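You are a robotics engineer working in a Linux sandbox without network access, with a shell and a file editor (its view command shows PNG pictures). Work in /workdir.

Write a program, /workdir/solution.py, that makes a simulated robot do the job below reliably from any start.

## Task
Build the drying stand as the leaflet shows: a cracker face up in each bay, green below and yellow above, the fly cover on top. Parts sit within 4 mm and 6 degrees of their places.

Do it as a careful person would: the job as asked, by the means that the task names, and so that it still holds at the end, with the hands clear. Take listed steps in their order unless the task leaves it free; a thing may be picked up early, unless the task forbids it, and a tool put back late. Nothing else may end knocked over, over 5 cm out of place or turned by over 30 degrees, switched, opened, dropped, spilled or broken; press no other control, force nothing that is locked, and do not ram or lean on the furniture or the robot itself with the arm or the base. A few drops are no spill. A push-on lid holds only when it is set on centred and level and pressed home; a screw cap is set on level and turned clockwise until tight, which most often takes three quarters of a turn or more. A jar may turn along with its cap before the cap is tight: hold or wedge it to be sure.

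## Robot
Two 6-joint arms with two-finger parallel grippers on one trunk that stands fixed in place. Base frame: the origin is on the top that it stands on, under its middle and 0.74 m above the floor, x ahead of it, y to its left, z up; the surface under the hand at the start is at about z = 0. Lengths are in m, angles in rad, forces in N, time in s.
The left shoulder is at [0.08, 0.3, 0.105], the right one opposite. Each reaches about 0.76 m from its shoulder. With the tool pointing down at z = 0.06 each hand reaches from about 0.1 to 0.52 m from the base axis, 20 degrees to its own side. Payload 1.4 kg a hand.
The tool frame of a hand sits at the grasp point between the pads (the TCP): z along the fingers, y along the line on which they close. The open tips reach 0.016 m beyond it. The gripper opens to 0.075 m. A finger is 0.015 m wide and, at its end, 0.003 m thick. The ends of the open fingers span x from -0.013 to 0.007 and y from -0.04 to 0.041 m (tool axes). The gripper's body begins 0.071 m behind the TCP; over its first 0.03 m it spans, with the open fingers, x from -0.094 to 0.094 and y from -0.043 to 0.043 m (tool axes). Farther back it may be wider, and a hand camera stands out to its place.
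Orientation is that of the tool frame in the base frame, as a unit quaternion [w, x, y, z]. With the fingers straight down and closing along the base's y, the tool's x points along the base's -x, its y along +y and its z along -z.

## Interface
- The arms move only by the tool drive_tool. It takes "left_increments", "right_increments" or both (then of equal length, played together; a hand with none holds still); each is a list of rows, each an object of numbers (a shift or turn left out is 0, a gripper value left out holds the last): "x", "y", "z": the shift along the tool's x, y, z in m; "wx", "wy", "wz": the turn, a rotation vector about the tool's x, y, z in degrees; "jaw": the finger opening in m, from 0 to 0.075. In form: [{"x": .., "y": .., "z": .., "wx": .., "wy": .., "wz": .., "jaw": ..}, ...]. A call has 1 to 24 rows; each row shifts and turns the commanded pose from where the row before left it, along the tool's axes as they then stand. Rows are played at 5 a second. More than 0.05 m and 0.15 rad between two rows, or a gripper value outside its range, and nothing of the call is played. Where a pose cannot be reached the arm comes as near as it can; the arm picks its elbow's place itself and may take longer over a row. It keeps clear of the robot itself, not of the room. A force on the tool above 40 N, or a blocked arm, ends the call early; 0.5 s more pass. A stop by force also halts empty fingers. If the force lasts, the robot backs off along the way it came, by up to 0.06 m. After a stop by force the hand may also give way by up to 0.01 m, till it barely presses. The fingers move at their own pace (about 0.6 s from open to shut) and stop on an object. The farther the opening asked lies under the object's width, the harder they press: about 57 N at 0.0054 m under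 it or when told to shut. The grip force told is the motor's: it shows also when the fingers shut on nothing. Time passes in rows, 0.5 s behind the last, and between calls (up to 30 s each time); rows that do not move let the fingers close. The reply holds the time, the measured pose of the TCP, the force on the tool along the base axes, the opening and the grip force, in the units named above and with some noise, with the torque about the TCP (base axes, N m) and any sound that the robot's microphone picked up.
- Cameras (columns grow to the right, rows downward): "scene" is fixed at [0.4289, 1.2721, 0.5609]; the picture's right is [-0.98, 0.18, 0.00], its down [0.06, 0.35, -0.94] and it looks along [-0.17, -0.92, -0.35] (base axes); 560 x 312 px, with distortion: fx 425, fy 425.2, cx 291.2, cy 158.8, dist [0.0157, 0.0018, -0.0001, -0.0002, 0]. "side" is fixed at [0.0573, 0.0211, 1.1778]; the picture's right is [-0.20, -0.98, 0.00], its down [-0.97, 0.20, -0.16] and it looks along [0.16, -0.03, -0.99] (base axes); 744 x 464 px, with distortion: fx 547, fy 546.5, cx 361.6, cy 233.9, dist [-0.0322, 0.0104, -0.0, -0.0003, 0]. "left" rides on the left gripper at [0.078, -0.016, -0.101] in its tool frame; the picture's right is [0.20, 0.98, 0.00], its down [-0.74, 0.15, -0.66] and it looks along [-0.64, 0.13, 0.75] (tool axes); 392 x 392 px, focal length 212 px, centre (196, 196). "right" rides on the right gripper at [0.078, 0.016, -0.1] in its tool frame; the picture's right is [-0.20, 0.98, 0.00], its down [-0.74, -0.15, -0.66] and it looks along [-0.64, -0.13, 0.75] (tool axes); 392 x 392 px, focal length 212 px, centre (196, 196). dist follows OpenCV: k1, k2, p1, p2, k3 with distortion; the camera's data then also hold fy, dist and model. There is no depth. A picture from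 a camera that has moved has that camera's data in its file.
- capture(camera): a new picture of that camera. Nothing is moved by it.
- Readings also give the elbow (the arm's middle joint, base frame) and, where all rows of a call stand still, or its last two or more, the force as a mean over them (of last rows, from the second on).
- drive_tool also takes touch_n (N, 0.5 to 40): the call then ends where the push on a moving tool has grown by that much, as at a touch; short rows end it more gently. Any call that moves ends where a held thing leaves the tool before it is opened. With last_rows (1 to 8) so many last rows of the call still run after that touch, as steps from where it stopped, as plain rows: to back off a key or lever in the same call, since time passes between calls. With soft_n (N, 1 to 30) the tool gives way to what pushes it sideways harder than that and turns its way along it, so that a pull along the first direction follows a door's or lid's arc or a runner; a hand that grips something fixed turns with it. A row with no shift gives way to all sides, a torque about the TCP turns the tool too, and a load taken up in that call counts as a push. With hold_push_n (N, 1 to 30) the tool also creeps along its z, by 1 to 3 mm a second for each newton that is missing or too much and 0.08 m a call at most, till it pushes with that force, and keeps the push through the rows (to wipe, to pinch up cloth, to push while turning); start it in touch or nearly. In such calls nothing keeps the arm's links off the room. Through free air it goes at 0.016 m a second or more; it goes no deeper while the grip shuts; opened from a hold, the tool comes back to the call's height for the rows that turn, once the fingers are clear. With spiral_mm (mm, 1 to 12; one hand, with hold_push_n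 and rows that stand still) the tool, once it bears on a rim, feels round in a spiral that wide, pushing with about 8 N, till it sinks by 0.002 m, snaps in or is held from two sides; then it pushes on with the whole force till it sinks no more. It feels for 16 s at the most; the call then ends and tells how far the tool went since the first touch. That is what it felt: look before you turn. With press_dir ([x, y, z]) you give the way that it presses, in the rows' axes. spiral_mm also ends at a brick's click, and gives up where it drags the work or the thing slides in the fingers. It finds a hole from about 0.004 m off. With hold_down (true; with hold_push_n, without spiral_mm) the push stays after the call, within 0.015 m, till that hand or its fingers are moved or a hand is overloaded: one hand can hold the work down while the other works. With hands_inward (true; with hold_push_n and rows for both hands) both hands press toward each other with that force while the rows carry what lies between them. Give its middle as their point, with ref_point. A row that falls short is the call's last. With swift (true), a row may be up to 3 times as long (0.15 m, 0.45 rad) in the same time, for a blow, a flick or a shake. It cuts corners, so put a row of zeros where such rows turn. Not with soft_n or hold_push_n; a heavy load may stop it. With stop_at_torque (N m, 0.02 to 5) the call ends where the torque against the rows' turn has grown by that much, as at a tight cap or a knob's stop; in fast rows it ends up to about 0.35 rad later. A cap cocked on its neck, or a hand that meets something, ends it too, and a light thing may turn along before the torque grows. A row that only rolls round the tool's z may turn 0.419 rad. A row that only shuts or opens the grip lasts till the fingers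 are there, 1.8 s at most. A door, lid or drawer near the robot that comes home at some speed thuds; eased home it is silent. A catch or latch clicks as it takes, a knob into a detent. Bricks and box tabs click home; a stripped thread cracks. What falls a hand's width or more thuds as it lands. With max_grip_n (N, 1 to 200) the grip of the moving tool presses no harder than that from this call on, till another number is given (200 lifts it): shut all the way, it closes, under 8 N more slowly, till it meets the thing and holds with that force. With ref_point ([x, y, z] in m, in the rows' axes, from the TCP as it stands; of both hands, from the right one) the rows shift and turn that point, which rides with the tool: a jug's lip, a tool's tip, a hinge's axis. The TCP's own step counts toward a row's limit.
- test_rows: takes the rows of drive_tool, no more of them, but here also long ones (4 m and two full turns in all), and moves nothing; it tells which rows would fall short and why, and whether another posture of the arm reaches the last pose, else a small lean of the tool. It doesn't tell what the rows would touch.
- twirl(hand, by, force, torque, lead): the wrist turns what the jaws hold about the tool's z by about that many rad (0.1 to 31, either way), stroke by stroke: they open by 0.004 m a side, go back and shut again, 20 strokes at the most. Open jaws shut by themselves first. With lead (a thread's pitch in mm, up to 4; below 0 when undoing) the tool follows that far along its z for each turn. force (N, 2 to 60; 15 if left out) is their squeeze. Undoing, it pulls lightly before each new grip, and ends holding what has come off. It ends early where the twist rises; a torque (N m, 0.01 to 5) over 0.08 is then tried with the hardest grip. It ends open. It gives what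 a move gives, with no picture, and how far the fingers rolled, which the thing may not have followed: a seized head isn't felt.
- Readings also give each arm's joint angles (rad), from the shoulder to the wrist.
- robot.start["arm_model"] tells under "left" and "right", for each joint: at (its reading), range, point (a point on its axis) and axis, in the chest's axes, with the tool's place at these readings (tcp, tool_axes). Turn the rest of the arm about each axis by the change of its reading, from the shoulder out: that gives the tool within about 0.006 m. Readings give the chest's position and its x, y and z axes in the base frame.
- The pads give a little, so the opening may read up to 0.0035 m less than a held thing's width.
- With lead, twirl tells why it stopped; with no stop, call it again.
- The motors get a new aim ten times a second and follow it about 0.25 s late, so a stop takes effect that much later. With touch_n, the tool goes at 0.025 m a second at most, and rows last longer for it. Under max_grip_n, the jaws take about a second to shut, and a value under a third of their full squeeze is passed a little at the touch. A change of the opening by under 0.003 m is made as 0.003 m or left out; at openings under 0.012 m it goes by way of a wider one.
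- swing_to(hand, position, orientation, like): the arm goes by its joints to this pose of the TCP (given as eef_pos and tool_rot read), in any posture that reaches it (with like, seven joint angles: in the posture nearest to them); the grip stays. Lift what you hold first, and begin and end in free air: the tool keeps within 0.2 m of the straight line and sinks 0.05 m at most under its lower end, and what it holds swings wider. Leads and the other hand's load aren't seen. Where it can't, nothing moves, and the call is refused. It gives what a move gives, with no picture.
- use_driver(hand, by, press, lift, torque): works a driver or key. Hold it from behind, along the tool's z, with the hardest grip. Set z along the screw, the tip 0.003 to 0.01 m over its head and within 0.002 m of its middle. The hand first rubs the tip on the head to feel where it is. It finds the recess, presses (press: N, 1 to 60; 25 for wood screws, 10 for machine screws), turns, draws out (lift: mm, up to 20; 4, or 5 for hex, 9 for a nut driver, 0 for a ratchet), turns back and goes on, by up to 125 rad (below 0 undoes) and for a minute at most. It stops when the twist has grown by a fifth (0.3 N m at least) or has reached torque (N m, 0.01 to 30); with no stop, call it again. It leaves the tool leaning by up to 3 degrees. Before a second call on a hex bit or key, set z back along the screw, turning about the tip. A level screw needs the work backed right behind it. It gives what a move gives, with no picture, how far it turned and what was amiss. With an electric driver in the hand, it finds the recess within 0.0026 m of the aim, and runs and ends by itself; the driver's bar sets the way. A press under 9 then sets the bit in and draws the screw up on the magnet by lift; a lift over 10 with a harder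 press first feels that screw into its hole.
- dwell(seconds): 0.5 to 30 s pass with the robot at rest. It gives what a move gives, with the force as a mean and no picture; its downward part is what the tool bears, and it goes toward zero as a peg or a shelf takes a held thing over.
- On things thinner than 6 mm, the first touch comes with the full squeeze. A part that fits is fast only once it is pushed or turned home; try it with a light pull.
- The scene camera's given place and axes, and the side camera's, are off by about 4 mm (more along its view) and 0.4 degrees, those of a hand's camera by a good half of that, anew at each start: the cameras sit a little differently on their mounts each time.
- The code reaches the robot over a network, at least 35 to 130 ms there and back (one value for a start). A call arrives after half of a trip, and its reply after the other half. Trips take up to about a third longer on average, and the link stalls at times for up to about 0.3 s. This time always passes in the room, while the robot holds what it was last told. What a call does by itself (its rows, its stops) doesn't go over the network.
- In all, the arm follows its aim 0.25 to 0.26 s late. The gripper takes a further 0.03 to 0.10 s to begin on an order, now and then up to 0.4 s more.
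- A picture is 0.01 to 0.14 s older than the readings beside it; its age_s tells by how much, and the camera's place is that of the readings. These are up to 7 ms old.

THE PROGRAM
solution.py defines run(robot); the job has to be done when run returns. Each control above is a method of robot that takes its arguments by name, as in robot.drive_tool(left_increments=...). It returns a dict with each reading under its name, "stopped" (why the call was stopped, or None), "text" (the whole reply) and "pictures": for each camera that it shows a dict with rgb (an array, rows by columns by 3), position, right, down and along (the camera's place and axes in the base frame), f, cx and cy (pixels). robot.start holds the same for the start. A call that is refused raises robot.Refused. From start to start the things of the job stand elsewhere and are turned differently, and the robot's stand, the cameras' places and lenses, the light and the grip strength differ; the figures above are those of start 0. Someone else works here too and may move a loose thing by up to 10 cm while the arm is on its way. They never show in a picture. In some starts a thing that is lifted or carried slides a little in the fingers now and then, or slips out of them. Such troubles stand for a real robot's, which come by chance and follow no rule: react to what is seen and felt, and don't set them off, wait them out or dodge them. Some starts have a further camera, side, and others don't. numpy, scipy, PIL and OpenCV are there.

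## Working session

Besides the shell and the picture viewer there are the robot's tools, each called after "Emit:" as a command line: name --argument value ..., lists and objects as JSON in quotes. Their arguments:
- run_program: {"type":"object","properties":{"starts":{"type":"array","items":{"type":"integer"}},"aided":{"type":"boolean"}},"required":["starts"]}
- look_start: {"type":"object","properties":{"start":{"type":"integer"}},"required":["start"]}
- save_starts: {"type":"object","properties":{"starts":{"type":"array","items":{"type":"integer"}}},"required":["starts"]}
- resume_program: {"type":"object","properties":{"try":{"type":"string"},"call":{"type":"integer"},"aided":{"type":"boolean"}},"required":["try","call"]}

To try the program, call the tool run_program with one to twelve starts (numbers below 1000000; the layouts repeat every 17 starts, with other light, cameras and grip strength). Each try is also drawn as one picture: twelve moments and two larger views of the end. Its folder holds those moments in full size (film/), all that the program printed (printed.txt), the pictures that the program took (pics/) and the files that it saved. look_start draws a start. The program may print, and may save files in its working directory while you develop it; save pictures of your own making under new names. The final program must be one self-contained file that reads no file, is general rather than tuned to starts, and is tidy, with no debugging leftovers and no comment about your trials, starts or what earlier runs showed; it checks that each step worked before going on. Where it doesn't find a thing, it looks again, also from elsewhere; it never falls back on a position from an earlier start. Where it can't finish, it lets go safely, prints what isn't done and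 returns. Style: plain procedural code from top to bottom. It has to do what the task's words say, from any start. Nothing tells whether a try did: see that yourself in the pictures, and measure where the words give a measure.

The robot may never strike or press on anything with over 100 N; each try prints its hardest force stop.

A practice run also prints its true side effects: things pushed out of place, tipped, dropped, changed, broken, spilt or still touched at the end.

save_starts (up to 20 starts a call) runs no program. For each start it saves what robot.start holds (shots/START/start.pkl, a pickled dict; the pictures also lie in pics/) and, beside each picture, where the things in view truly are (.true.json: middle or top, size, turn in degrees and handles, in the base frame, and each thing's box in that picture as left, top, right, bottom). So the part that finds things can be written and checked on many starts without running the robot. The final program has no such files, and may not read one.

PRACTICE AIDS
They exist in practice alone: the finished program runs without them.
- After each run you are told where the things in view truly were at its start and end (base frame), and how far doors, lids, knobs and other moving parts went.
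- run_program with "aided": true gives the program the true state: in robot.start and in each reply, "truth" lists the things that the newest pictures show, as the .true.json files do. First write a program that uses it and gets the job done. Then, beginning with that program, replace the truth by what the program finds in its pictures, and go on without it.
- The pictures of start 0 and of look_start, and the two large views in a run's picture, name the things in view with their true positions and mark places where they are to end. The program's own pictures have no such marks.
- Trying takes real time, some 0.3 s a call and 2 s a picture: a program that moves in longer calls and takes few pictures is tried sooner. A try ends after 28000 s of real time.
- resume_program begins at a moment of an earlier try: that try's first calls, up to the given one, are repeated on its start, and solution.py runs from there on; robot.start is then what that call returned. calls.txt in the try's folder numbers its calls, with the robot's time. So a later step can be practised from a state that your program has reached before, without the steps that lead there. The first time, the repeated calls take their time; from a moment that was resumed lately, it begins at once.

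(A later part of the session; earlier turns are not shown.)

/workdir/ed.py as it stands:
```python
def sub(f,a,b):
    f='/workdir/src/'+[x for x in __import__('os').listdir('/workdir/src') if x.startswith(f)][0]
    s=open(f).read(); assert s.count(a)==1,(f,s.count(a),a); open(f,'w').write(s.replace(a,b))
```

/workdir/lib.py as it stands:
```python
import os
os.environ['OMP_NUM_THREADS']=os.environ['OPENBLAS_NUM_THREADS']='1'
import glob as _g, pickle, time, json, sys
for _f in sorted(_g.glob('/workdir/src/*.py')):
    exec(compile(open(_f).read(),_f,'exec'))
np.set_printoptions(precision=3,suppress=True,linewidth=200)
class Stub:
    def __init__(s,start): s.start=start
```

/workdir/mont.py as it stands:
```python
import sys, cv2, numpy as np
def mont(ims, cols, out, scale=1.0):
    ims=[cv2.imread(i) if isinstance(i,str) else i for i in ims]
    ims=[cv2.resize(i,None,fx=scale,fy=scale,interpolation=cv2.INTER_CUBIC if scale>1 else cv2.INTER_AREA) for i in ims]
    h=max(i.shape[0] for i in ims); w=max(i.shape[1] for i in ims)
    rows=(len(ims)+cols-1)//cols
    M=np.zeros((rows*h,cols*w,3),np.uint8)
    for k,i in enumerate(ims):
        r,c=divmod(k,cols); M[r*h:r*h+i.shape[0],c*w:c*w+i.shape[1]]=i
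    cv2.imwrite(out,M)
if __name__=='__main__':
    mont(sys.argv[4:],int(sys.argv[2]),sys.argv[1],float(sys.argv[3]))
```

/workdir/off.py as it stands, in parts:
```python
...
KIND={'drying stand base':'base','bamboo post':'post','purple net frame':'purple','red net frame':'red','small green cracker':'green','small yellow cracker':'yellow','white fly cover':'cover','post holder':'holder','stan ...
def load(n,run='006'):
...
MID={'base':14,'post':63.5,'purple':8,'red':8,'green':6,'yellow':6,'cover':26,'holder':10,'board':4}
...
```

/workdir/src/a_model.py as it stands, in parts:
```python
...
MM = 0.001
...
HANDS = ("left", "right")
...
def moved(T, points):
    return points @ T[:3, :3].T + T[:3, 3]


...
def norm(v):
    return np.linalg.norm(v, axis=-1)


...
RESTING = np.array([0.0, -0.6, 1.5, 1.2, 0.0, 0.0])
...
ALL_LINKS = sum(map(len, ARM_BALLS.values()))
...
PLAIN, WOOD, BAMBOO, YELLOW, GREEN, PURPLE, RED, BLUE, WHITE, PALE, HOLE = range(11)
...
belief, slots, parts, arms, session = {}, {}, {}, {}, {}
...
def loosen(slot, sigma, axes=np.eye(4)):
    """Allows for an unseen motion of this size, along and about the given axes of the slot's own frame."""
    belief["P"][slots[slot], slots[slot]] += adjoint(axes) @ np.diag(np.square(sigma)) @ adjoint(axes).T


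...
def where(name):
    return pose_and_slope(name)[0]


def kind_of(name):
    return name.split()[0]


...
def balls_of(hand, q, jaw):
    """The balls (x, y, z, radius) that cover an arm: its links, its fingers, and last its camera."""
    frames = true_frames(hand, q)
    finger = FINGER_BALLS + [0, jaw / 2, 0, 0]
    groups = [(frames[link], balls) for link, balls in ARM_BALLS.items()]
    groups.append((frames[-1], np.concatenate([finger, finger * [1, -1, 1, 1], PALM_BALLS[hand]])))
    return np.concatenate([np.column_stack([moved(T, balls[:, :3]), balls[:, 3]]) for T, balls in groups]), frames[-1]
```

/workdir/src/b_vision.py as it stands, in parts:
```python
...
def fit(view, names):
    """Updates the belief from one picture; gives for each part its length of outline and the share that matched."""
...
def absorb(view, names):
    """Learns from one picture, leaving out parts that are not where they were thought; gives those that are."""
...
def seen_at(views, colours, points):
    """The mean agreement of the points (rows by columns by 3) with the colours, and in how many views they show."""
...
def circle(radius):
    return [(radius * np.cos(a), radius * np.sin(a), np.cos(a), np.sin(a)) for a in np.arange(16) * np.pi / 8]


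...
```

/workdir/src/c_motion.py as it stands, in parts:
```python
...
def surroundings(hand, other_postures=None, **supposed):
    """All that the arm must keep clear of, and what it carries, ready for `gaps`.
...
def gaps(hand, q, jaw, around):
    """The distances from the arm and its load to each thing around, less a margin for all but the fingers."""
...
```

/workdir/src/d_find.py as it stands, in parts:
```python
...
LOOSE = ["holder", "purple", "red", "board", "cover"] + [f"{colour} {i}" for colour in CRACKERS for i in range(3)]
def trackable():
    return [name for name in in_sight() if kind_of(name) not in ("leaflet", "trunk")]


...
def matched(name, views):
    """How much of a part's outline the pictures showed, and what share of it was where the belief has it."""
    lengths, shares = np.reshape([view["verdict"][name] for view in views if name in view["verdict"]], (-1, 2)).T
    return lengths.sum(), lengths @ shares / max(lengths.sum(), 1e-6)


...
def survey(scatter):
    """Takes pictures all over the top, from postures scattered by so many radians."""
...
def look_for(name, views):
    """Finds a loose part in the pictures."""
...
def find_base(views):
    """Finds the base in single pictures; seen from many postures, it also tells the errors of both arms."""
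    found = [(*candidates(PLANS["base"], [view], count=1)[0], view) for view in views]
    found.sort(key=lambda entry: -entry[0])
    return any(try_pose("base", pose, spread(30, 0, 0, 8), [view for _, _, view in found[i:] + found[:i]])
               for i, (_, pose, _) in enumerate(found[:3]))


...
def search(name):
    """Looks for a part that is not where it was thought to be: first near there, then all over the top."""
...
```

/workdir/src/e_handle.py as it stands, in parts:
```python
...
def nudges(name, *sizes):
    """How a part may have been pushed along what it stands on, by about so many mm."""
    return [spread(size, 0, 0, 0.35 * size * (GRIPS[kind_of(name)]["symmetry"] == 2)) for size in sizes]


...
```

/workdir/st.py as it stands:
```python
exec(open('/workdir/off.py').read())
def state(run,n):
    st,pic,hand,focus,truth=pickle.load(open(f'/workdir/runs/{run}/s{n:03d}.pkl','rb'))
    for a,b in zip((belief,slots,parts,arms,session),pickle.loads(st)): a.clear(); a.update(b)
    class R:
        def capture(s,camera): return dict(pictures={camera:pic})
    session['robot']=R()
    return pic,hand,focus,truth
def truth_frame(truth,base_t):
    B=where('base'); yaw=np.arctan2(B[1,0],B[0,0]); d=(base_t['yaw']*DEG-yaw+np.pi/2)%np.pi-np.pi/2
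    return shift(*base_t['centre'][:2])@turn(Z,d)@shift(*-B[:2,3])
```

```bash
cd /workdir && n=$(grep -n ">> leave purple" runs/009_start33/log.txt | tail -1 | cut -d: -f1); sed -n "$n,$((n+42))p" runs/009_start33/log.txt | cut -c1-170 | sed 's/^[0-9]* t[0-9]* //'
```

```text
>> leave purple right lean-22 spin0 jaw26 room95 q(0.9,0.5,1.4,0.9,-0.2,-0.6)
<< travel r(0.9,0.5,1.0,1.3,-0.2,-0.6) -> True cpu0.8
exam 110r purple 141/0.95 d(0.6,0.2,-0.2) r(-0.7,0.3,-0.1) truth[0.353, 0.059, 0.165] err(0.6,-1.8,-0.3) tilt 1.0/1 yaw-0.3
  glide r by (-1.3,-3.6,-9.3) err (-0.2,-0.4,-4.3) (-0.53,0.86,0.38) F (1,2,0) jaw 7.4 
  glide r by (0.2,0.4,4.3) err (0.2,-0.3,-1.3) (-0.05,0.36,0.29) F (0,1,-1) jaw 7.4 
  glide r by (-0.2,0.3,1.3) err (1.4,0.2,1.5) (0.37,-0.33,-0.15) F (6,7,3) jaw 7.4 
  glide r by (-1.4,-0.2,-1.5) err (0.2,-1.1,0.9) (0.14,-0.09,-0.11) F (-0,-0,-1) jaw 7.4 
  glide r by (-0.2,1.1,-0.9) err (0.3,-0.6,1.3) (0.21,-0.17,-0.13) F (-1,-2,-2) jaw 7.4 
  glide r by (-0.3,0.6,-1.3) err (0.7,0.1,0.5) (0.13,-0.09,-0.11) F (-2,-0,-2) jaw 7.4 
exam 111r purple 141/0.91 d(0.6,0.4,0.2) r(-0.1,-0.1,-0.1) truth[0.353, 0.056, 0.156] err(0.5,-1.6,-0.2) tilt 0.2/1 yaw-0.2 low yellow 1 25/0.34
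  glide r by (-1.4,-0.6,-8.6) err (0.3,-0.1,-2.8) (-0.42,0.33,0.05) F (2,1,-1) jaw 7.4 
  glide r by (-0.3,0.1,2.8) err (0.6,0.2,0.2) (-0.36,0.23,0.09) F (-0,-0,-3) jaw 7.4 
exam 112r purple 142/0.90 d(0.0,0.4,-0.0) r(-0.1,-0.1,-0.1) truth[0.352, 0.056, 0.147] err(0.7,-1.4,0.0) tilt 0.4/1 yaw-1.0 low yellow 1 25/0.31
  glide r by (-0.7,-0.7,-12.0) err (-1.1,0.1,0.0) (0.16,0.15,0.13) F (2,1,-1) jaw 7.4 
  glide r by (1.1,-0.1,-0.0) err (-0.9,-0.1,-0.1) (0.07,0.09,0.11) F (2,0,-1) jaw 7.4 
exam 113r purple 144/0.90 d(0.0,0.4,-0.2) r(-0.1,0.0,-0.0) truth[0.35, 0.056, 0.135] err(1.2,-1.5,-0.2) tilt 0.1/1 yaw-0.9 low yellow 1 25/0.32
  glide r by (0.8,-0.3,-7.5) err (0.0,0.3,-0.8) (0.03,-0.17,0.11) F (2,1,-0) jaw 7.4 
exam 114r purple 145/0.92 d(0.2,0.6,0.1) r(0.0,-0.1,-0.1) truth[0.352, 0.057, 0.127] err(0.3,-2.0,-0.3) tilt 0.3/1 yaw-1.0 low yellow 1 25/0.35
  glide r by (-0.2,-1.0,-7.1) err (-0.2,-0.7,0.6) (-0.14,-0.12,0.10) F (-2,-3,-3) jaw 7.4 
  glide r by (0.2,0.7,-0.6) err (0.2,-0.8,0.7) (-0.22,-0.19,-0.02) F (-1,-1,-2) jaw 7.4 
exam 115r purple 147/0.91 d(0.2,0.7,0.5) r(0.0,-0.0,-0.0) truth[0.352, 0.056, 0.121] err(0.5,-2.2,-0.2) tilt 0.3/1 yaw-1.0 low yellow 1 24/0.39
  glide r by (-0.4,0.2,-9.0) err (0.7,0.0,4.0) (-0.10,-0.35,0.12) F (1,0,1) jaw 7.4 
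  glide r by (-0.7,-0.0,-4.0) err (0.2,-0.2,-0.5) (0.14,-0.40,-0.01) F (2,2,2) jaw 7.4 
exam 116r purple 143/0.89 d(1.1,-0.7,1.9) r(-3.1,-1.0,0.1) truth[0.353, 0.055, 0.113] err(0.3,-1.4,0.2) tilt 3.2/3 yaw0.1 JUMP low yellow 1 24/0.33
  glide r by (-1.0,-0.1,-8.6) err (2.0,-1.7,2.5) (0.04,-0.68,0.04) F (3,4,3) jaw 7.4 
  glide r by (-2.0,1.7,-2.5) err (1.4,-1.4,2.2) (0.12,-0.48,0.12) F (-0,0,2) jaw 7.4 
exam 117r purple 142/0.93 d(0.4,-0.5,0.2) r(-6.1,-0.4,-0.2) truth[0.353, 0.055, 0.107] err(0.8,-1.9,-0.5) tilt 6.0/5 yaw-0.1 JUMP low yellow 1 24/0.31
  glide r by (-1.6,-0.4,-10.3) err (-4.1,1.3,-10.5) (-0.61,1.70,0.14) F (2,2,-1) jaw 7.4 
  glide r by (4.1,-1.3,10.5) err (-3.7,1.2,-0.9) (0.22,0.88,-0.01) F (0,-0,-1) jaw 7.4 
exam 118r purple 141/0.90 d(0.6,-3.8,-0.1) r(-1.8,0.5,0.0) truth[0.348, 0.057, 0.094] err(0.7,-5.3,0.2) tilt 2.1/2 yaw0.0 JUMP low yellow 1 22/0.38
  glide r by (3.0,2.0,-7.2) err (-1.2,0.2,0.8) (0.01,0.10,0.12) F (1,2,0) jaw 7.4 
  glide r by (1.2,-0.2,-0.8) err (-0.6,0.1,-0.6) (0.11,0.05,0.05) F (1,1,-1) jaw 7.4 
exam 119r purple 141/0.91 d(0.5,-0.1,0.6) r(-0.1,-0.0,-0.2) truth[0.351, 0.06, 0.088] err(0.9,-5.8,0.1) tilt 0.0/0 yaw-0.1 low yellow 1 22/0.39
  glide r by (0.2,-0.2,-7.9) err (-0.6,-0.2,1.2) (0.27,-0.09,0.11) F (1,0,-1) jaw 7.4 
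  glide r by (0.6,0.2,-1.2) err (-0.3,-0.4,1.2) (0.24,-0.06,0.04) F (-0,0,-0) jaw 7.4 
exam 120r purple 141/0.87 d(0.9,0.2,0.4) r(-0.0,-0.1,-0.2) truth[0.352, 0.059, 0.082] err(0.6,-5.1,-0.1) tilt 0.3/1 yaw-0.2
  glide r by (-0.6,0.0,-9.4) err (-0.2,-0.8,2.3) (0.14,-0.07,0.12) F (0,-0,-0) jaw 7.4 
  glide r by (0.2,0.8,-2.3) err (-0.2,-0.7,-1.3) (-0.11,0.19,0.15) F (-0,-0,0) jaw 7.4 
exam 121r purple 142/0.90 d(1.2,0.1,0.3) r(-0.0,-0.1,-0.3) truth[0.353, 0.059, 0.072] err(-0.1,-5.4,-0.8) tilt 0.2/0 yaw-0.1
  glide r by (-0.9,0.4,-6.8) err (-0.1,-1.0,1.1) (-0.28,0.38,0.04) F (-1,-1,0) jaw 7.4 
  glide r by (0.1,1.0,-1.1) err (0.8,-1.2,-0.3) (-0.19,-0.03,-0.03) F (1,-1,1) jaw 7.4 
exam 122r purple 143/0.88 d(0.9,-0.0,0.3) r(-0.1,-0.2,-0.2) truth[0.353, 0.058, 0.065] err(0.8,-5.3,-0.5) tilt 0.3/0 yaw-0.2 low yellow 1 22/0.38
<< set_jaw r 26 -> 40.0/0N 26.3/0N cpu0.0
```

```bash
cd /workdir && cp -r src src_bak2 && python3 - <<'E'
from ed import sub
sub('b','''    for index in np.unique(edges["part"]):
        length = np.maximum(edges["weight"] * telling, matched)[edges["part"] == index].sum() + 1e-6
        verdict[names[index]] = (length, matched[edges["part"] == index].sum() / length)
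    return verdict
''','''    for index in np.unique(edges["part"]):
        own = edges["part"] == index
        shown = np.maximum(edges["weight"] * telling, matched)[own]
        level = edges["normal"][own] @ where(view["camera"])[:2, :2].T
        tangent = np.cross(moved(where(names[index]), edges["point"][own]) - where(view["camera"])[:3, 3], edges["along"][own] @ where(names[index])[:3, :3].T)[:, :2]
        facing = tangent / (norm(tangent)[:, None] + 1e-12)
        angles = np.arange(12) * np.pi / 12
        tell = (facing @ np.array([np.cos(angles), np.sin(angles)])) ** 2
        view.setdefault("weakest", {})[names[index]] = ((matched[own] @ tell + 3) / (shown @ tell + 3)).min()
        verdict[names[index]] = (shown.sum() + 1e-6, matched[own].sum() / (shown.sum() + 1e-6))
    return verdict
''')
sub('b','''np.minimum(length, 4) / 4, norm(seen), tags])''','''np.minimum(length, 4) / 4, norm(seen), tags, edges[:, 3:6]])''')
sub('b','''[np.zeros((0, 12))], 0''','''[np.zeros((0, 15))], 0''')
sub('b','''rows[:, 9:].astype(int).T''','''rows[:, 9:12].astype(int).T''')
sub('b','''inner=colour, outer=colours[1])''','''inner=colour, outer=colours[1], along=rows[:, 12:])''')
E
cat > t21.py <<'E'
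exec(open('st.py').read())
import re,glob
for s in sys.argv[1:]:
    run=f'009_start{s}'; L=open(f'runs/{run}/log.txt').read().split('\n'); phase=None; base=None
    for n in range(1,14):
        try:
            for t in pickle.load(open(f'runs/{run}/s{n:03d}.pkl','rb'))[4]:
                if t['name']=='drying stand base': base=t
        except Exception: pass
    for l in L:
        if '>> take' in l: phase='take'; k=0
        if 'set_jaw' in l and re.search(r'set_jaw \w 0 ',l): phase=None
        if '<< take' in l: phase=None
        m=re.search(r'exam (?:GONE )?(\d+)[lr] (\w+(?: \d(?= ))?) ',l)
        if m and phase:
            n=int(m.group(1)); name=m.group(2); row=[]
            for size in (0,8):
                pic,hand,focus,truth=state(run,n)
                view=capture(hand); loosen(name,nudges(name,size)[0]); 
                v=fit(view,trackable())
                c=moved(truth_frame(truth,base)@where(name),np.array([0,0,MID[kind_of(name)]*MM]))
                opts=[t for t in truth if KIND.get(t['name'])==kind_of(name)]
                e=min([norm(c-t['centre']) for t in opts]+[9.99])
                row+=[*v.get(name,(0,0)),view.get('weakest',{}).get(name,1),e*1e3]
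            print(s,n,k,kind_of(name),*np.round(row,2)); k+=1
E
cat both.sh; (python3 t21.py 22 23 24 25 26 > v/a.txt &  python3 t21.py 29 31 33 37 30 > v/b.txt; wait); cat v/a.txt v/b.txt > v/takes.txt; python3 - <<'E'
import numpy as np
R=[l.split() for l in open('/workdir/v/takes.txt')]
for k in ('post','purple','red','green','yellow','cover'):
    A=np.array([[float(x) for x in r[4:]] for r in R if r[3]==k]); g=A[A[:,3]<3.5]
    print(k,len(A),len(g),'len',np.percentile(g[:,0],[0,10,50]).round(),'share',np.percentile(g[:,1],[0,3,10,50]).round(2),'weak',np.percentile(g[:,2],[0,3,10,50]).round(2),'gain',np.percentile(g[:,5]-g[:,1],[90,97,100]).round(2),'err',np.percentile(g[:,3],[50,90]).round(1),np.percentile(g[:,7],[50,90,100]).round(1))
for r in R:
    if float(r[7])>=3.5: print(*r)
E
```

```text
#!/bin/bash
# usage: both.sh script a b c ... ; splits args over two processes
s=$1; shift; a=(); b=(); i=0
for x in "$@"; do if (( i++ % 2 )); then b+=($x); else a+=($x); fi; done
python3 $s ${a[@]} > v/a.txt 2>&1 & python3 $s ${b[@]} > v/b.txt 2>&1; wait; cat v/a.txt v/b.txt
post 158 134 len [16. 25. 44.] share [0.24 0.81 0.89 0.97] weak [0.29 0.79 0.88 0.96] gain [0.03 0.15 0.55] err [0.7 1.4] [0.8 1.5 2.9]
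purple 48 48 len [172. 195. 220.] share [0.72 0.74 0.8  0.88] weak [0.66 0.69 0.76 0.87] gain [0.03 0.09 0.1 ] err [1.  1.6] [1.1 1.7 2. ]
red 36 31 len [174. 179. 199.] share [0.66 0.73 0.79 0.92] weak [0.58 0.72 0.74 0.91] gain [0.03 0.1  0.21] err [1.1 2.3] [1.2 2.2 2.9]
green 105 96 len [33. 55. 68.] share [0.69 0.73 0.78 0.9 ] weak [0.56 0.68 0.74 0.86] gain [0.03 0.04 0.1 ] err [1.9 2.6] [1.9 2.9 6.8]
yellow 101 100 len [43. 58. 71.] share [0.55 0.63 0.73 0.82] weak [0.52 0.57 0.68 0.79] gain [0.05 0.07 0.09] err [1.3 2. ] [1.3 2.2 3.9]
cover 37 26 len [79. 87. 95.] share [0.63 0.66 0.71 0.83] weak [0.33 0.46 0.57 0.8 ] gain [0.04 0.1  0.14] err [1.3 2.7] [ 3.1  6.9 21.1]
22 123 0 green 65.61 0.0 0.08 60.92 47.04 0.07 0.12 42.07
22 177 0 red 226.99 0.97 0.97 3.55 226.94 0.98 0.97 3.61
23 238 0 cover 90.19 0.2 0.14 54.66 92.32 0.59 0.15 54.79
23 239 0 cover 101.18 0.64 0.18 54.38 102.64 0.63 0.18 54.6
23 240 1 cover 99.17 0.7 0.24 55.31 99.16 0.68 0.27 57.64
23 241 2 cover 96.03 0.7 0.31 56.04 94.67 0.69 0.25 55.87
23 242 3 cover 89.57 0.63 0.24 55.51 90.36 0.63 0.25 54.44
24 273 1 cover 98.24 0.87 0.85 3.62 98.38 0.81 0.79 3.8
24 274 2 cover 94.03 0.84 0.83 3.85 94.85 0.83 0.81 4.29
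24 275 3 cover 88.24 0.88 0.87 5.14 87.65 0.86 0.84 5.09
25 33 0 post 15.39 0.25 0.32 11.83 18.17 0.34 0.46 4.52
25 38 0 post 16.11 0.35 0.42 9.35 19.91 0.47 0.54 6.86
25 61 0 post 29.38 0.21 0.26 7.31 26.32 0.32 0.4 12.99
25 62 1 post 23.85 0.34 0.43 13.86 25.97 0.34 0.4 16.01
25 71 0 post 25.94 0.19 0.28 3.8 25.89 0.28 0.37 10.36
25 72 1 post 26.88 0.26 0.33 7.45 28.11 0.26 0.32 15.03
25 75 0 post 32.69 0.32 0.32 5.02 26.65 0.24 0.32 11.13
25 80 0 post 34.78 0.34 0.35 5.53 28.61 0.34 0.41 11.02
25 85 0 post 35.74 0.28 0.3 4.98 32.09 0.37 0.42 15.09
25 88 0 post 35.8 0.28 0.31 5.39 30.38 0.35 0.41 13.69
25 93 0 post 33.39 0.34 0.35 5.18 26.56 0.26 0.33 10.5
25 96 0 post 30.18 0.29 0.28 5.21 28.39 0.33 0.4 13.89
26 14 0 post 33.98 0.32 0.29 8.08 33.62 0.29 0.31 3.53
29 252 2 cover 92.23 0.8 0.77 3.79 91.15 0.8 0.77 5.16
29 253 3 cover 86.63 0.71 0.68 3.99 87.05 0.85 0.83 3.23
33 215 0 yellow 70.31 0.0 0.08 94.55 70.31 0.0 0.08 94.55
33 272 3 cover 83.87 0.87 0.86 3.54 84.35 0.87 0.84 6.52
37 14 0 post 44.6 0.99 0.96 4.2 44.61 0.99 0.96 4.1
37 123 0 green 61.77 0.91 0.87 3.6 59.14 0.94 0.91 3.5
37 124 1 green 42.28 0.92 0.88 3.71 46.89 0.93 0.89 4.44
37 125 2 green 36.39 0.98 0.97 3.76 48.52 0.98 0.97 3.76
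37 126 3 green 37.08 0.11 0.17 3.7 46.77 0.89 0.8 11.67
37 127 0 green 16.58 0.63 0.65 11.04 27.78 0.89 0.83 4.26
37 128 1 green 19.23 0.93 0.89 6.49 41.12 0.88 0.82 3.7
37 129 2 green 24.32 1.0 1.0 5.4 33.64 1.0 1.0 4.11
37 130 3 green 25.12 1.0 1.0 5.13 26.23 1.0 1.0 3.96
37 190 0 red 214.68 0.99 0.98 4.85 214.67 0.99 0.99 4.9
37 191 1 red 199.71 0.93 0.91 4.38 198.95 0.97 0.96 4.46
37 192 2 red 192.7 0.94 0.92 4.36 192.66 0.93 0.91 4.39
37 193 3 red 181.34 0.82 0.78 4.45 181.14 0.85 0.81 4.39
30 14 0 post 24.18 0.34 0.3 10.74 22.86 0.36 0.42 4.69
30 17 0 post 34.29 0.28 0.3 7.07 28.39 0.24 0.26 4.86
30 20 0 post 32.86 0.34 0.35 6.93 30.58 0.36 0.36 5.18
30 23 0 post 39.41 0.32 0.31 6.11 30.33 0.28 0.31 4.79
30 26 0 post 35.88 0.36 0.34 6.41 27.89 0.38 0.41 3.67
30 27 1 post 41.92 0.33 0.32 6.46 38.14 0.26 0.27 4.83
30 30 0 post 29.87 0.37 0.38 5.14 27.85 0.37 0.41 3.1
30 31 1 post 41.15 0.28 0.26 5.47 38.26 0.25 0.25 4.65
30 34 0 post 38.44 0.33 0.32 6.04 31.98 0.24 0.25 4.65
30 37 0 post 35.89 0.35 0.35 5.98 28.73 0.36 0.39 3.78
```

```bash
cd /workdir && grep -n "exam 12[3-9]\|exam 13[01]" -A3 runs/009_start37/log.txt | grep -v "^--" | cut -c1-150 | sed 's/^[0-9]*[-:][0-9]* t[0-9]* //; s/ r([^)]*)//' | head -24; python3 mont.py v/m.png 3 0.55 runs/009_start37/o12[4-9].jpg
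```

```text
exam 123l green 2 57/0.93 d(2.1,1.7,-0.5) truth[0.518, 0.207, 0.012] err(-2.7,2.8,-0.2) tilt 12.1/13
  glide l by (-0.6,2.1,-22.2) err (-2.1,-0.4,-1.3) (0.29,0.30,-0.06) F (2,-3,1) jaw 74.9 
exam 124l green 2 46/0.93 d(0.0,-0.1,0.2) truth[0.518, 0.207, 0.012] err(-2.8,2.7,-0.0) tilt 11.9/13
  glide l by (1.5,0.5,-8.2) err (0.4,-0.3,7.0) (0.13,-0.36,-0.12) F (1,-2,3) jaw 74.9 
  glide l by (-0.4,0.3,-7.0) err (2.7,1.9,5.2) (0.83,-1.32,0.02) F (2,-2,4) jaw 74.9 
  glide l by (-2.7,-1.9,-5.2) err (0.4,0.5,4.3) (0.37,-0.69,-0.69) F (-5,1,4) jaw 74.9 
exam 125l green 2 40/1.00 d(0.1,-0.2,0.1) truth[0.518, 0.207, 0.012] err(-2.7,2.5,0.0) tilt 11.8/13
  glide l by (-1.3,-1.4,-18.0) err (2.2,4.8,15.4) (1.97,-1.09,0.06) F (0,-3,14) jaw 74.9 
  glide l by (-2.2,-4.8,-15.4) err (2.8,3.9,14.5) (1.72,-1.69,-0.10) F (-4,-2,18) jaw 74.9 
  glide l by (-2.8,-3.9,-14.5) err (1.6,2.8,12.5) (1.79,-1.49,-0.31) F (-1,-3,21) jaw 74.9 
exam 126l green 2 45/0.90 d(-3.9,-12.3,2.8) truth[0.518, 0.207, 0.012] err(-6.4,-9.9,2.9) tilt 11.8/13 JUMP low board 15
  glide l by (-2.9,-3.5,36.9) err (-1.6,-6.6,-25.8) (-4.19,2.09,-0.23) F (-3,-3,19) jaw 74.9 
<< take green 2 left lean-38 spin23 jaw75 room45 q(-0.3,0.7,1.3,1.1,-0.5,-1.5) -> False cpu0.7
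<< plan_move  -> True cpu1.5
exam 127l green 2 17/0.91 d(0.9,2.8,-0.6) truth[0.518, 0.207, 0.012] err(-5.6,-7.1,2.3) tilt 11.8/13
  glide l by (9.5,11.7,31.5) err (-0.2,-0.3,-7.9) (-0.79,0.75,0.27) F (1,-0,0) jaw 74.9 
  glide l by (0.2,0.3,7.9) err (0.2,-0.1,-2.4) (0.02,0.02,-0.13) F (1,0,-0) jaw 74.9 
exam 128l green 2 43/0.88 d(0.8,3.0,-0.7) truth[0.518, 0.207, 0.012] err(-4.8,-4.1,1.6) tilt 11.8/13 JUMP
  glide l by (0.0,2.6,-7.9) err (-0.7,-2.7,1.8) (0.07,-0.17,-0.46) F (2,-2,-1) jaw 74.9 
  glide l by (0.7,2.7,-1.8) err (-0.2,-0.3,2.3) (0.12,-0.02,-0.08) F (-1,0,-2) jaw 74.9 
  glide l by (0.2,0.3,-2.3) err (0.2,-0.2,2.3) (0.05,-0.06,-0.21) F (-2,-1,0) jaw 74.9 
exam 129l green 2 23/1.00 d(0.4,1.4,-0.3) truth[0.518, 0.207, 0.012] err(-4.5,-2.7,1.3) tilt 11.7/13
  glide l by (-0.9,0.5,-13.9) err (-2.3,1.0,-0.1) (-0.34,0.18,0.06) F (-2,-1,0) jaw 74.9 
  glide l by (2.3,-1.0,0.1) err (-0.2,0.5,-1.8) (-0.27,0.34,0.04) F (-2,-0,-1) jaw 74.9 
```

View /workdir/v/m.png

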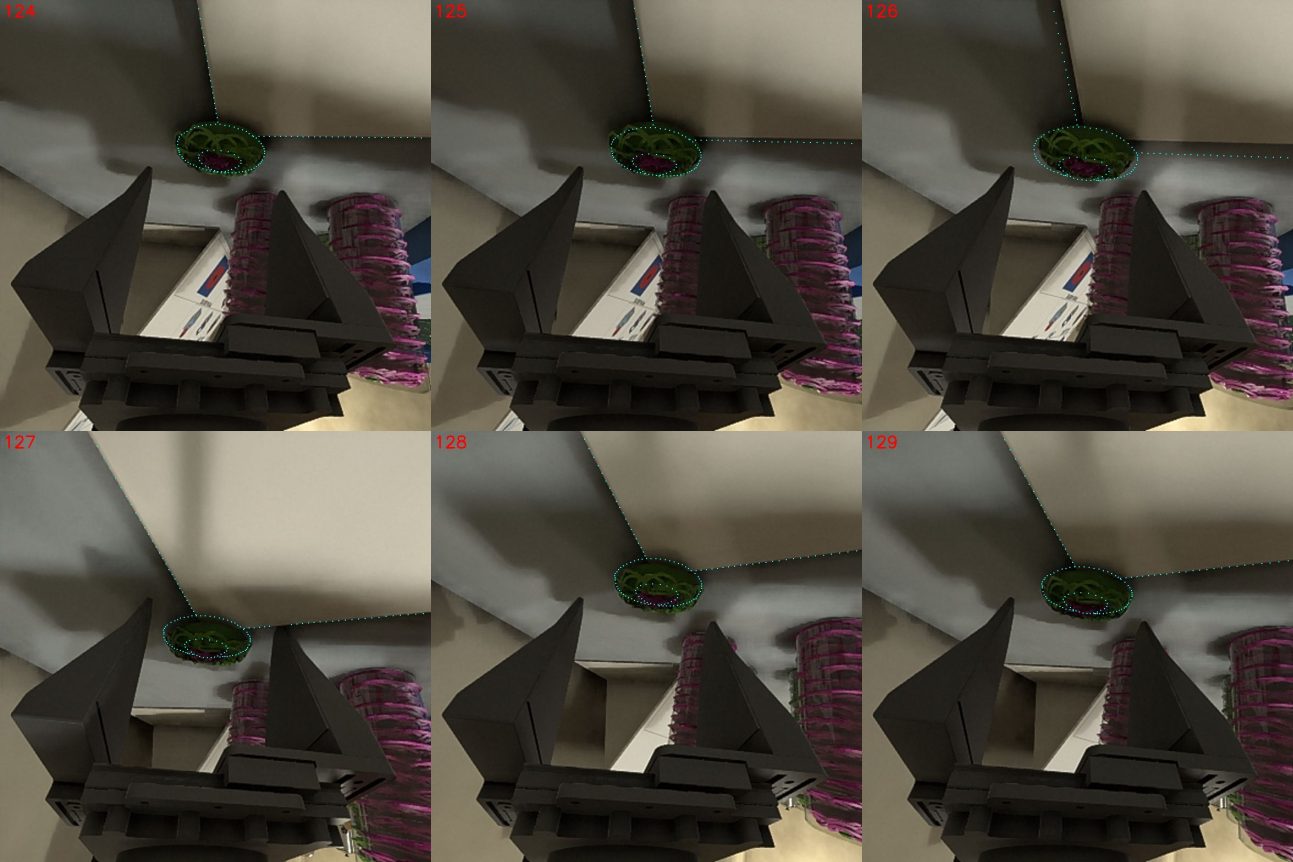

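```bash
cd /workdir && cat > t22.py <<'E'
exec(open('st.py').read())
pic,hand,focus,truth=state('009_start37',125)
print([(t['name'],t['centre'],t['size']) for t in truth if 'sleeve' in t['name']])
q=arms[hand]['q']; b,T=balls_of(hand,q,0.075)
d=session['clutter'].query(b[:,:3])[0]-b[:,3]; i=d.argsort()[:4]; print(d[i],i,b[i],ALL_LINKS)
P=session['clutter'].data; P=P[P[:,0]<5]
for z in np.unique(P[:,2].round(4)):
    p=P[abs(P[:,2]-z)<1e-3]; print(z,len(p),p[:,:2].min(0),p[:,:2].max(0))
for c in ((0.411,0.293),(0.493,0.293)):
    dd=np.hypot(np.maximum(norm(b[:,:2]-c)-0.031,0),np.maximum(b[:,2]-0.126,0))-b[:,3]; i=dd.argsort()[:3]; print(c,dd[i],i,b[i])
g=gaps(hand,q,0.075,surroundings(hand)); print(np.sort(g)[:5],g.argsort()[:5],len(g))
print(where('base')[:3,3])
E
python3 t22.py; ls runs/009_start37/film
```

```text
[('pink cracker sleeve', [0.496, 0.298, 0.063], [0.05, 0.05, 0.126]), ('pink cracker sleeve', [0.411, 0.293, 0.063], [0.05, 0.05, 0.126])]
[0.035 0.036 0.037 0.039] [45 52 38 44] [[0.481 0.244 0.062 0.003]
 [0.48  0.246 0.073 0.005]
 [0.481 0.242 0.053 0.003]
 [0.479 0.24  0.06  0.003]] 21
0.0275 408 [0.21 0.27] [0.54 0.67]
0.04 767 [0.21 0.27] [0.54 0.67]
0.0525 649 [0.21 0.27] [0.53 0.66]
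0.065 524 [0.22 0.28] [0.53 0.64]
0.0775 406 [0.24 0.29] [0.53 0.63]
0.09 322 [0.24 0.29] [0.49 0.58]
0.1025 261 [0.25 0.3 ] [0.49 0.58]
0.115 186 [0.25 0.37] [0.49 0.57]
0.1275 141 [0.25 0.46] [0.37 0.54]
0.14 66 [0.25 0.46] [0.37 0.54]
(0.411, 0.293) [0.026 0.026 0.028] [67 68 66] [[0.473 0.262 0.126 0.013]
 [0.478 0.275 0.132 0.013]
 [0.469 0.249 0.119 0.013]]
(0.493, 0.293) [-0.007 -0.007 -0.006] [67 68 62] [[0.473 0.262 0.126 0.013]
 [0.478 0.275 0.132 0.013]
 [0.475 0.26  0.106 0.012]]
[0.014 0.024 0.024 0.027 0.027] [49  0 50 61 40] 62
[ 0.33  -0.144  0.   ]
00_0s.png
01_37s.png
02_63s.png
03_125s.png
04_179s.png
05_252s.png
06_315s.png
07_435s.png
08_594s.png
09_775s.png
10_862s.png
11_991s.png
```

```bash
cd /workdir && cat t9.py; cat > t23.py <<'E'
exec(open('off.py').read())
for n in map(int,sys.argv[1:]):
    views,tr=load(n)
    if not find_base(views): continue
    for name in LOOSE: look_for(name,views)
    xs, ys = np.arange(0.1, 0.72, 0.005), np.arange(0.0, 0.8, 0.005); V=[];C=[]
    for z in np.arange(0.015, 0.13, 0.0125):
        points = np.stack(np.meshgrid(xs, ys, [z], indexing="ij"), -1)[:, :, 0]
        values, count = seen_at(views, [GREEN, PURPLE, BLUE], points); V.append(values); C.append(count)
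    d=pickle.load(open(f'/workdir/runs/006_start{n}/survey.pkl','rb'))
    sl={tuple(t['centre'][:2])+(t['size'][0]/2,) for t in d['truth'] if t['name'] not in KIND and t['size'][2]>0.03}
    pickle.dump((np.array(V),np.array(C),sl,[{k:v for k,v in w.items()} for w in views]),open(f'v/clut{n}.pkl','wb'))
E
./both.sh t23.py 0 2 3 6 8 10 11 13 15; cat > t24.py <<'E'
exec(open('off.py').read())
ims=[]
for n in (0,2,3,6,8,10,11,13,15):
    V,C,sl,_=pickle.load(open(f'v/clut{n}.pkl','rb'))
    im=np.dstack([V[6:].min(0),V.mean(0),V[:6].min(0)]); im=np.dstack([V[:9].mean(0)]*3)
    im[...,0]=V.min(0)>0.65
    im=cv2.resize((np.clip(im,0,1)*255).astype(np.uint8),None,fx=2.5,fy=2.5,interpolation=cv2.INTER_NEAREST)
    for x,y,r in sl: cv2.circle(im,(int(y*500),int((x-0.1)*500)),int(r*500),(0,0,255))
    cv2.putText(im,str(n),(5,20),0,0.7,(0,0,255),2); ims.append(im)
cv2.imwrite('v/m.png',np.vstack([np.hstack(ims[i:i+3]) for i in (0,3,6)]))
E
python3 t24.py
```

```text
exec(open('off.py').read())
import copy
for n in map(int,sys.argv[1:]):
    views,tr=load(n); t=time.time()
    for v in views: absorb(v,[])
    survey=lambda s: views if s==0 else []
    print('==',n,find_everything(),round(time.time()-t,1))
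    print(errors(tr))
    for h in HANDS:
        arms[h]['q']=np.array([0,0.8,1.5,0.6,0,0]); T,S=pose_and_slope(h); p=moved(T,np.array([0,0,0.016])); J=np.hstack([np.eye(3),np.cross(np.eye(3),p).T])@S
        print(h,'tip sigma',np.sqrt(np.diag(J@belief['P']@J.T))*1000,'cam',estimate('camera '+h)[:3]*1000,np.sqrt(np.diag(belief['P'])[slots['camera '+h]])[:3]*1000,end=' ')
        arms[h]['q']=RESTING.copy()
    print()
    pickle.dump((belief,slots,parts,arms,{k:v for k,v in session.items() if k!='robot'}),open(f'v/state{n}.pkl','wb'))
Traceback (most recent call last):
  File "/workdir/t23.py", line 4, in <module>
    if not find_base(views): continue
           ~~~~~~~~~^^^^^^^
  File "/workdir/src/d_find.py", line 117, in find_base
    found = [(*candidates(PLANS["base"], [view], count=1)[0], view) for view in views]
               ~~~~~~~~~~^^^^^^^^^^^^^^^^^^^^^^^^^^^^^^^^
  File "/workdir/src/b_vision.py", line 316, in candidates
    values, views_of_it = seen_at(views, colours, points)
                          ~~~~~~~^^^^^^^^^^^^^^^^^^^^^^^^
  File "/workdir/src/b_vision.py", line 264, in seen_at
    free = robot_depth(view["pose"], rays(view, grid.reshape(-1, 2)), view["balls"]) > 1
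                       ~~~~^^^^^^^^
KeyError: 'pose'
Traceback (most recent call last):
  File "/workdir/t23.py", line 4, in <module>
    if not find_base(views): continue
           ~~~~~~~~~^^^^^^^
  File "/workdir/src/d_find.py", line 117, in find_base
    found = [(*candidates(PLANS["base"], [view], count=1)[0], view) for view in views]
               ~~~~~~~~~~^^^^^^^^^^^^^^^^^^^^^^^^^^^^^^^^
  File "/workdir/src/b_vision.py", line 316, in candidates
    values, views_of_it = seen_at(views, colours, points)
                          ~~~~~~~^^^^^^^^^^^^^^^^^^^^^^^^
  File "/workdir/src/b_vision.py", line 264, in seen_at
    free = robot_depth(view["pose"], rays(view, grid.reshape(-1, 2)), view["balls"]) > 1
                       ~~~~^^^^^^^^
KeyError: 'pose'Traceback (most recent call last):
  File "/workdir/t24.py", line 4, in <module>
    V,C,sl,_=pickle.load(open(f'v/clut{n}.pkl','rb'))
                         ~~~~^^^^^^^^^^^^^^^^^^^^^^^
FileNotFoundError: [Errno 2] No such file or directory: 'v/clut0.pkl'
```

View /workdir/v/m.png

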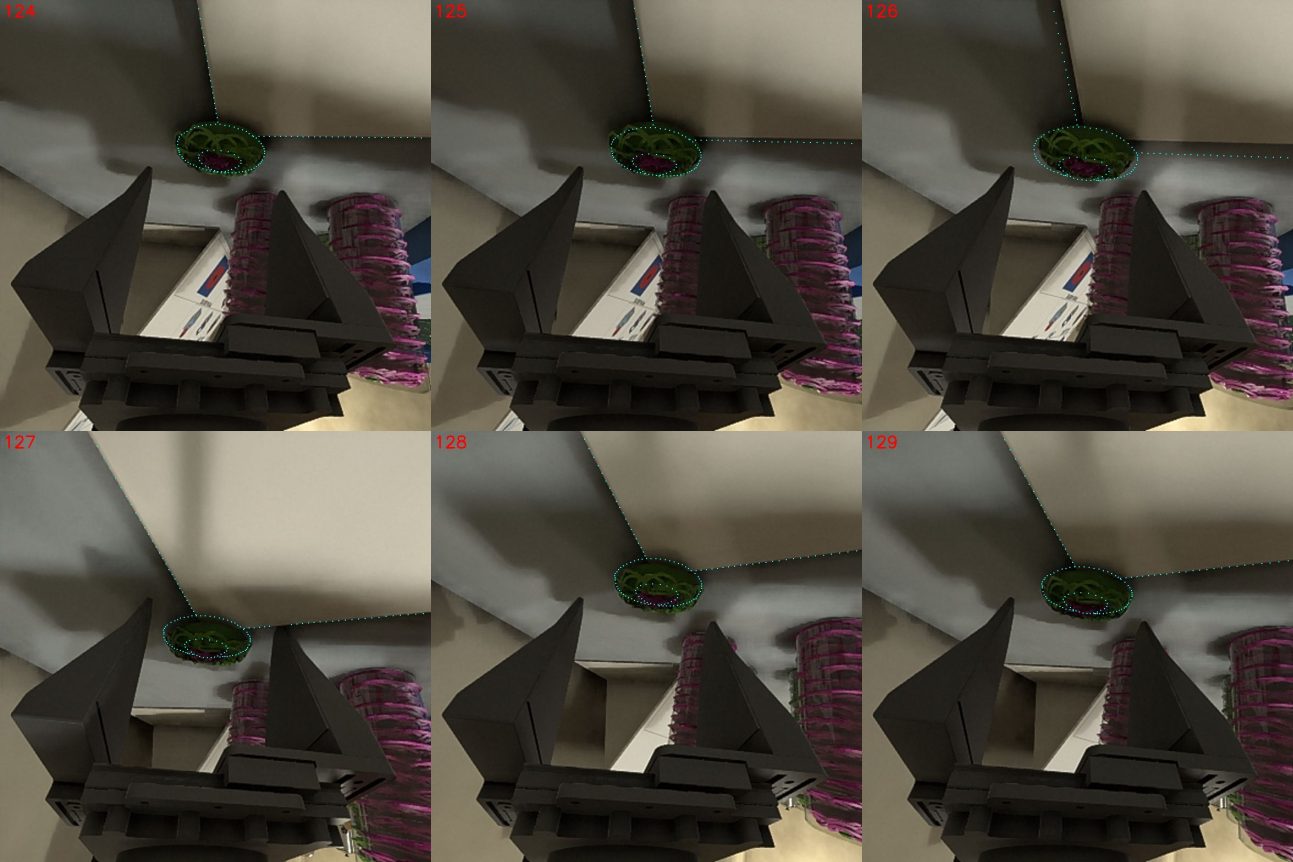

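```bash
cd /workdir && cat >> st.py <<'E'
def load_survey(run):
    views=[]; truth={}
    for n in range(1,40):
        pic,hand,focus,tr=state(run,n)
        if 'base' in parts: break
        view=capture(hand); view['rgb']=pic['rgb']; absorb(view,[]); views.append(view); keep=n
        for t in tr: truth[t['name'],tuple(t['centre'])]=t
    state(run,keep)
    for h in HANDS: arms[h]=dict(arms[h],q=RESTING.copy(),jaw=0.004)
    return views,truth
E
cat > t23.py <<'E'
exec(open('st.py').read())
for n in map(int,sys.argv[1:]):
    views,tr=load_survey(f'009_start{n}')
    if not find_base(views): continue
    for name in LOOSE: look_for(name,views)
    xs, ys = np.arange(0.1, 0.72, 0.005), np.arange(0.0, 0.8, 0.005); V=[];C=[]
    for z in np.arange(0.015, 0.13, 0.0125):
        points = np.stack(np.meshgrid(xs, ys, [z], indexing="ij"), -1)[:, :, 0]
        values, count = seen_at(views, [GREEN, PURPLE, BLUE], points); V.append(values); C.append(count)
    sl={tuple(t['centre'][:2])+(t['size'][0]/2,) for t in tr.values() if t['name'] not in KIND and t['size'][2]>0.03}
    print(n,[(t['name'],t['centre'],t['size']) for t in tr.values() if t['name'] not in KIND and n in (22,24)])
    pickle.dump((np.array(V),np.array(C),sl,[{k:v for k,v in w.items()} for w in views]),open(f'v/clut{n}.pkl','wb'))
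E
./both.sh t23.py 22 23 24 26 29 30 31 32 37; sed -i 's/(0,2,3,6,8,10,11,13,15)/(22,23,24,26,29,30,31,32,37)/' t24.py; python3 t24.py
```

```text
22 [('green cracker sleeve', [0.411, 0.375, 0.063], [0.05, 0.05, 0.126]), ('green cracker sleeve', [0.493, 0.375, 0.063], [0.05, 0.05, 0.126]), ('pink cracker sleeve', [0.411, 0.293, 0.063], [0.05, 0.05, 0.126]), ('blue tin top', [0.283, 0.334, 0.026], [0.144, 0.144, 0.051]), ('blue shop tin', [0.316, 0.51, 0.058], [0.142, 0.142, 0.115])]
24 [('pink cracker sleeve', [0.411, 0.493, 0.063], [0.05, 0.05, 0.126]), ('pink cracker sleeve', [0.493, 0.493, 0.063], [0.05, 0.05, 0.126]), ('blue tin top', [0.283, 0.534, 0.026], [0.144, 0.144, 0.051])]
29 []
31 []
37 []
23 []
26 []
30 []
32 []
```

View /workdir/v/m.png

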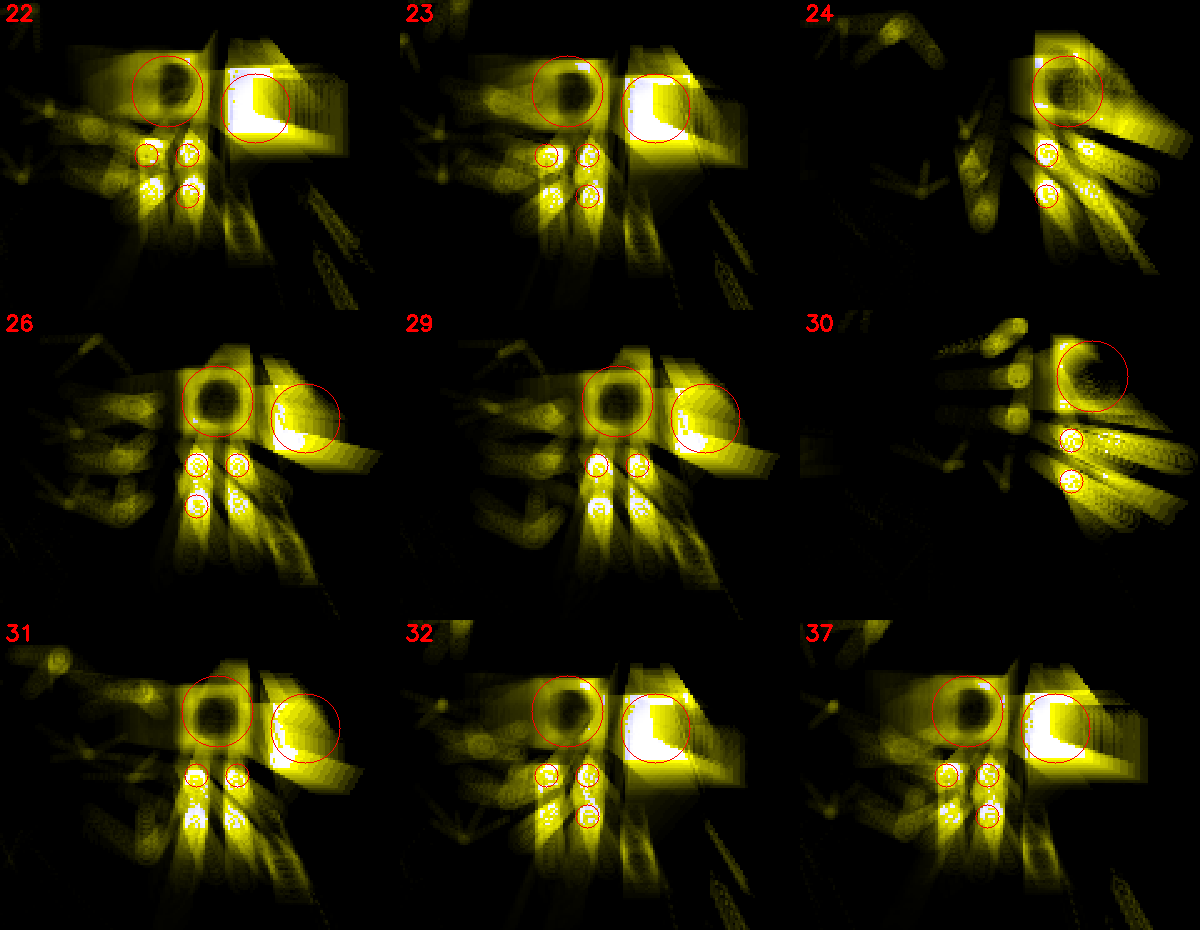

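```bash
cd /workdir && cat > t24.py <<'E'
exec(open('off.py').read())
from scipy.ndimage import gaussian_filter
xs, ys = np.arange(0.1, 0.72, 0.005), np.arange(0.0, 0.8, 0.005); zs=np.arange(0.015, 0.13, 0.0125)
G=np.stack(np.meshgrid(zs,xs,ys,indexing='ij'),-1)[...,[1,2,0]]
for thr,sig in ((0.65,(1,1.5,1.5)),(0.6,(1.5,1.5,1.5)),(0.55,(1,1.5,1.5))):
  ims=[]; print(thr,sig)
  for n in (22,23,24,26,29,30,31,32,37):
    V,C,sl,_=pickle.load(open(f'v/clut{n}.pkl','rb'))
    F=np.logical_and.accumulate(gaussian_filter(V*(C>0.1),sig,mode='nearest')>thr); F[0]=0
    P=np.concatenate([G[F],G[F]+[0,0,0.0125]]); tree=cKDTree(P)
    s=[p for p in sl if p[2]<0.03]; x0=min(p[0] for p in s); y0=min(p[1] for p in s); x0-=0.082*(x0>0.46)
    out=[]
    for x,y in ((x0,y0),(x0+0.082,y0),(x0,y0+0.082),(x0+0.082,y0+0.082)):
        S=[(x+0.025*np.cos(a),y+0.025*np.sin(a),0.126) for a in np.arange(0,6.28,0.3)]
        out.append(tree.query(S)[0].max()*1e3)
    print(n,np.round(out),end='; ')
    im=np.dstack([F.sum(0)/10]*3)
    im=cv2.resize((np.clip(im,0,1)*255).astype(np.uint8),None,fx=2.5,fy=2.5,interpolation=cv2.INTER_NEAREST)
    for x,y,r in sl: cv2.circle(im,(int(y*500),int((x-0.1)*500)),int(r*500),(0,0,255))
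    cv2.putText(im,str(n),(5,20),0,0.7,(0,0,255),2); ims.append(im)
  print()
cv2.imwrite('v/m.png',np.vstack([np.hstack(ims[i:i+3]) for i in (0,3,6)]))
E
python3 t24.py
```

```text
0.65 (1, 1.5, 1.5)
22 [17. 21. 15. 23.]; 23 [12. 16. 14. 15.]; 24 [11. 17. 16. 20.]; 26 [ 7. 12. 12. 12.]; 29 [ 9. 12. 10. 10.]; 30 [11. 10. 12. 20.]; 31 [14. 13. 18. 17.]; 32 [ 8. 12. 10. 12.]; 37 [12. 14. 10. 17.]; 
0.6 (1.5, 1.5, 1.5)
22 [15. 19. 13. 23.]; 23 [12. 15. 14. 15.]; 24 [ 8. 16. 16. 19.]; 26 [ 5. 12. 10. 12.]; 29 [ 8.  9.  8. 10.]; 30 [10.  9. 11. 21.]; 31 [12. 13. 17. 16.]; 32 [ 7. 11.  9. 11.]; 37 [12. 14. 10. 15.]; 
0.55 (1, 1.5, 1.5)
22 [15. 17. 13. 20.]; 23 [10. 12. 12. 13.]; 24 [ 8. 14. 12. 17.]; 26 [4. 8. 8. 9.]; 29 [ 8.  7.  8. 10.]; 30 [ 7.  7. 10. 17.]; 31 [12.  8. 16. 15.]; 32 [ 7.  8.  8. 10.]; 37 [10. 12.  7. 13.]; 
```

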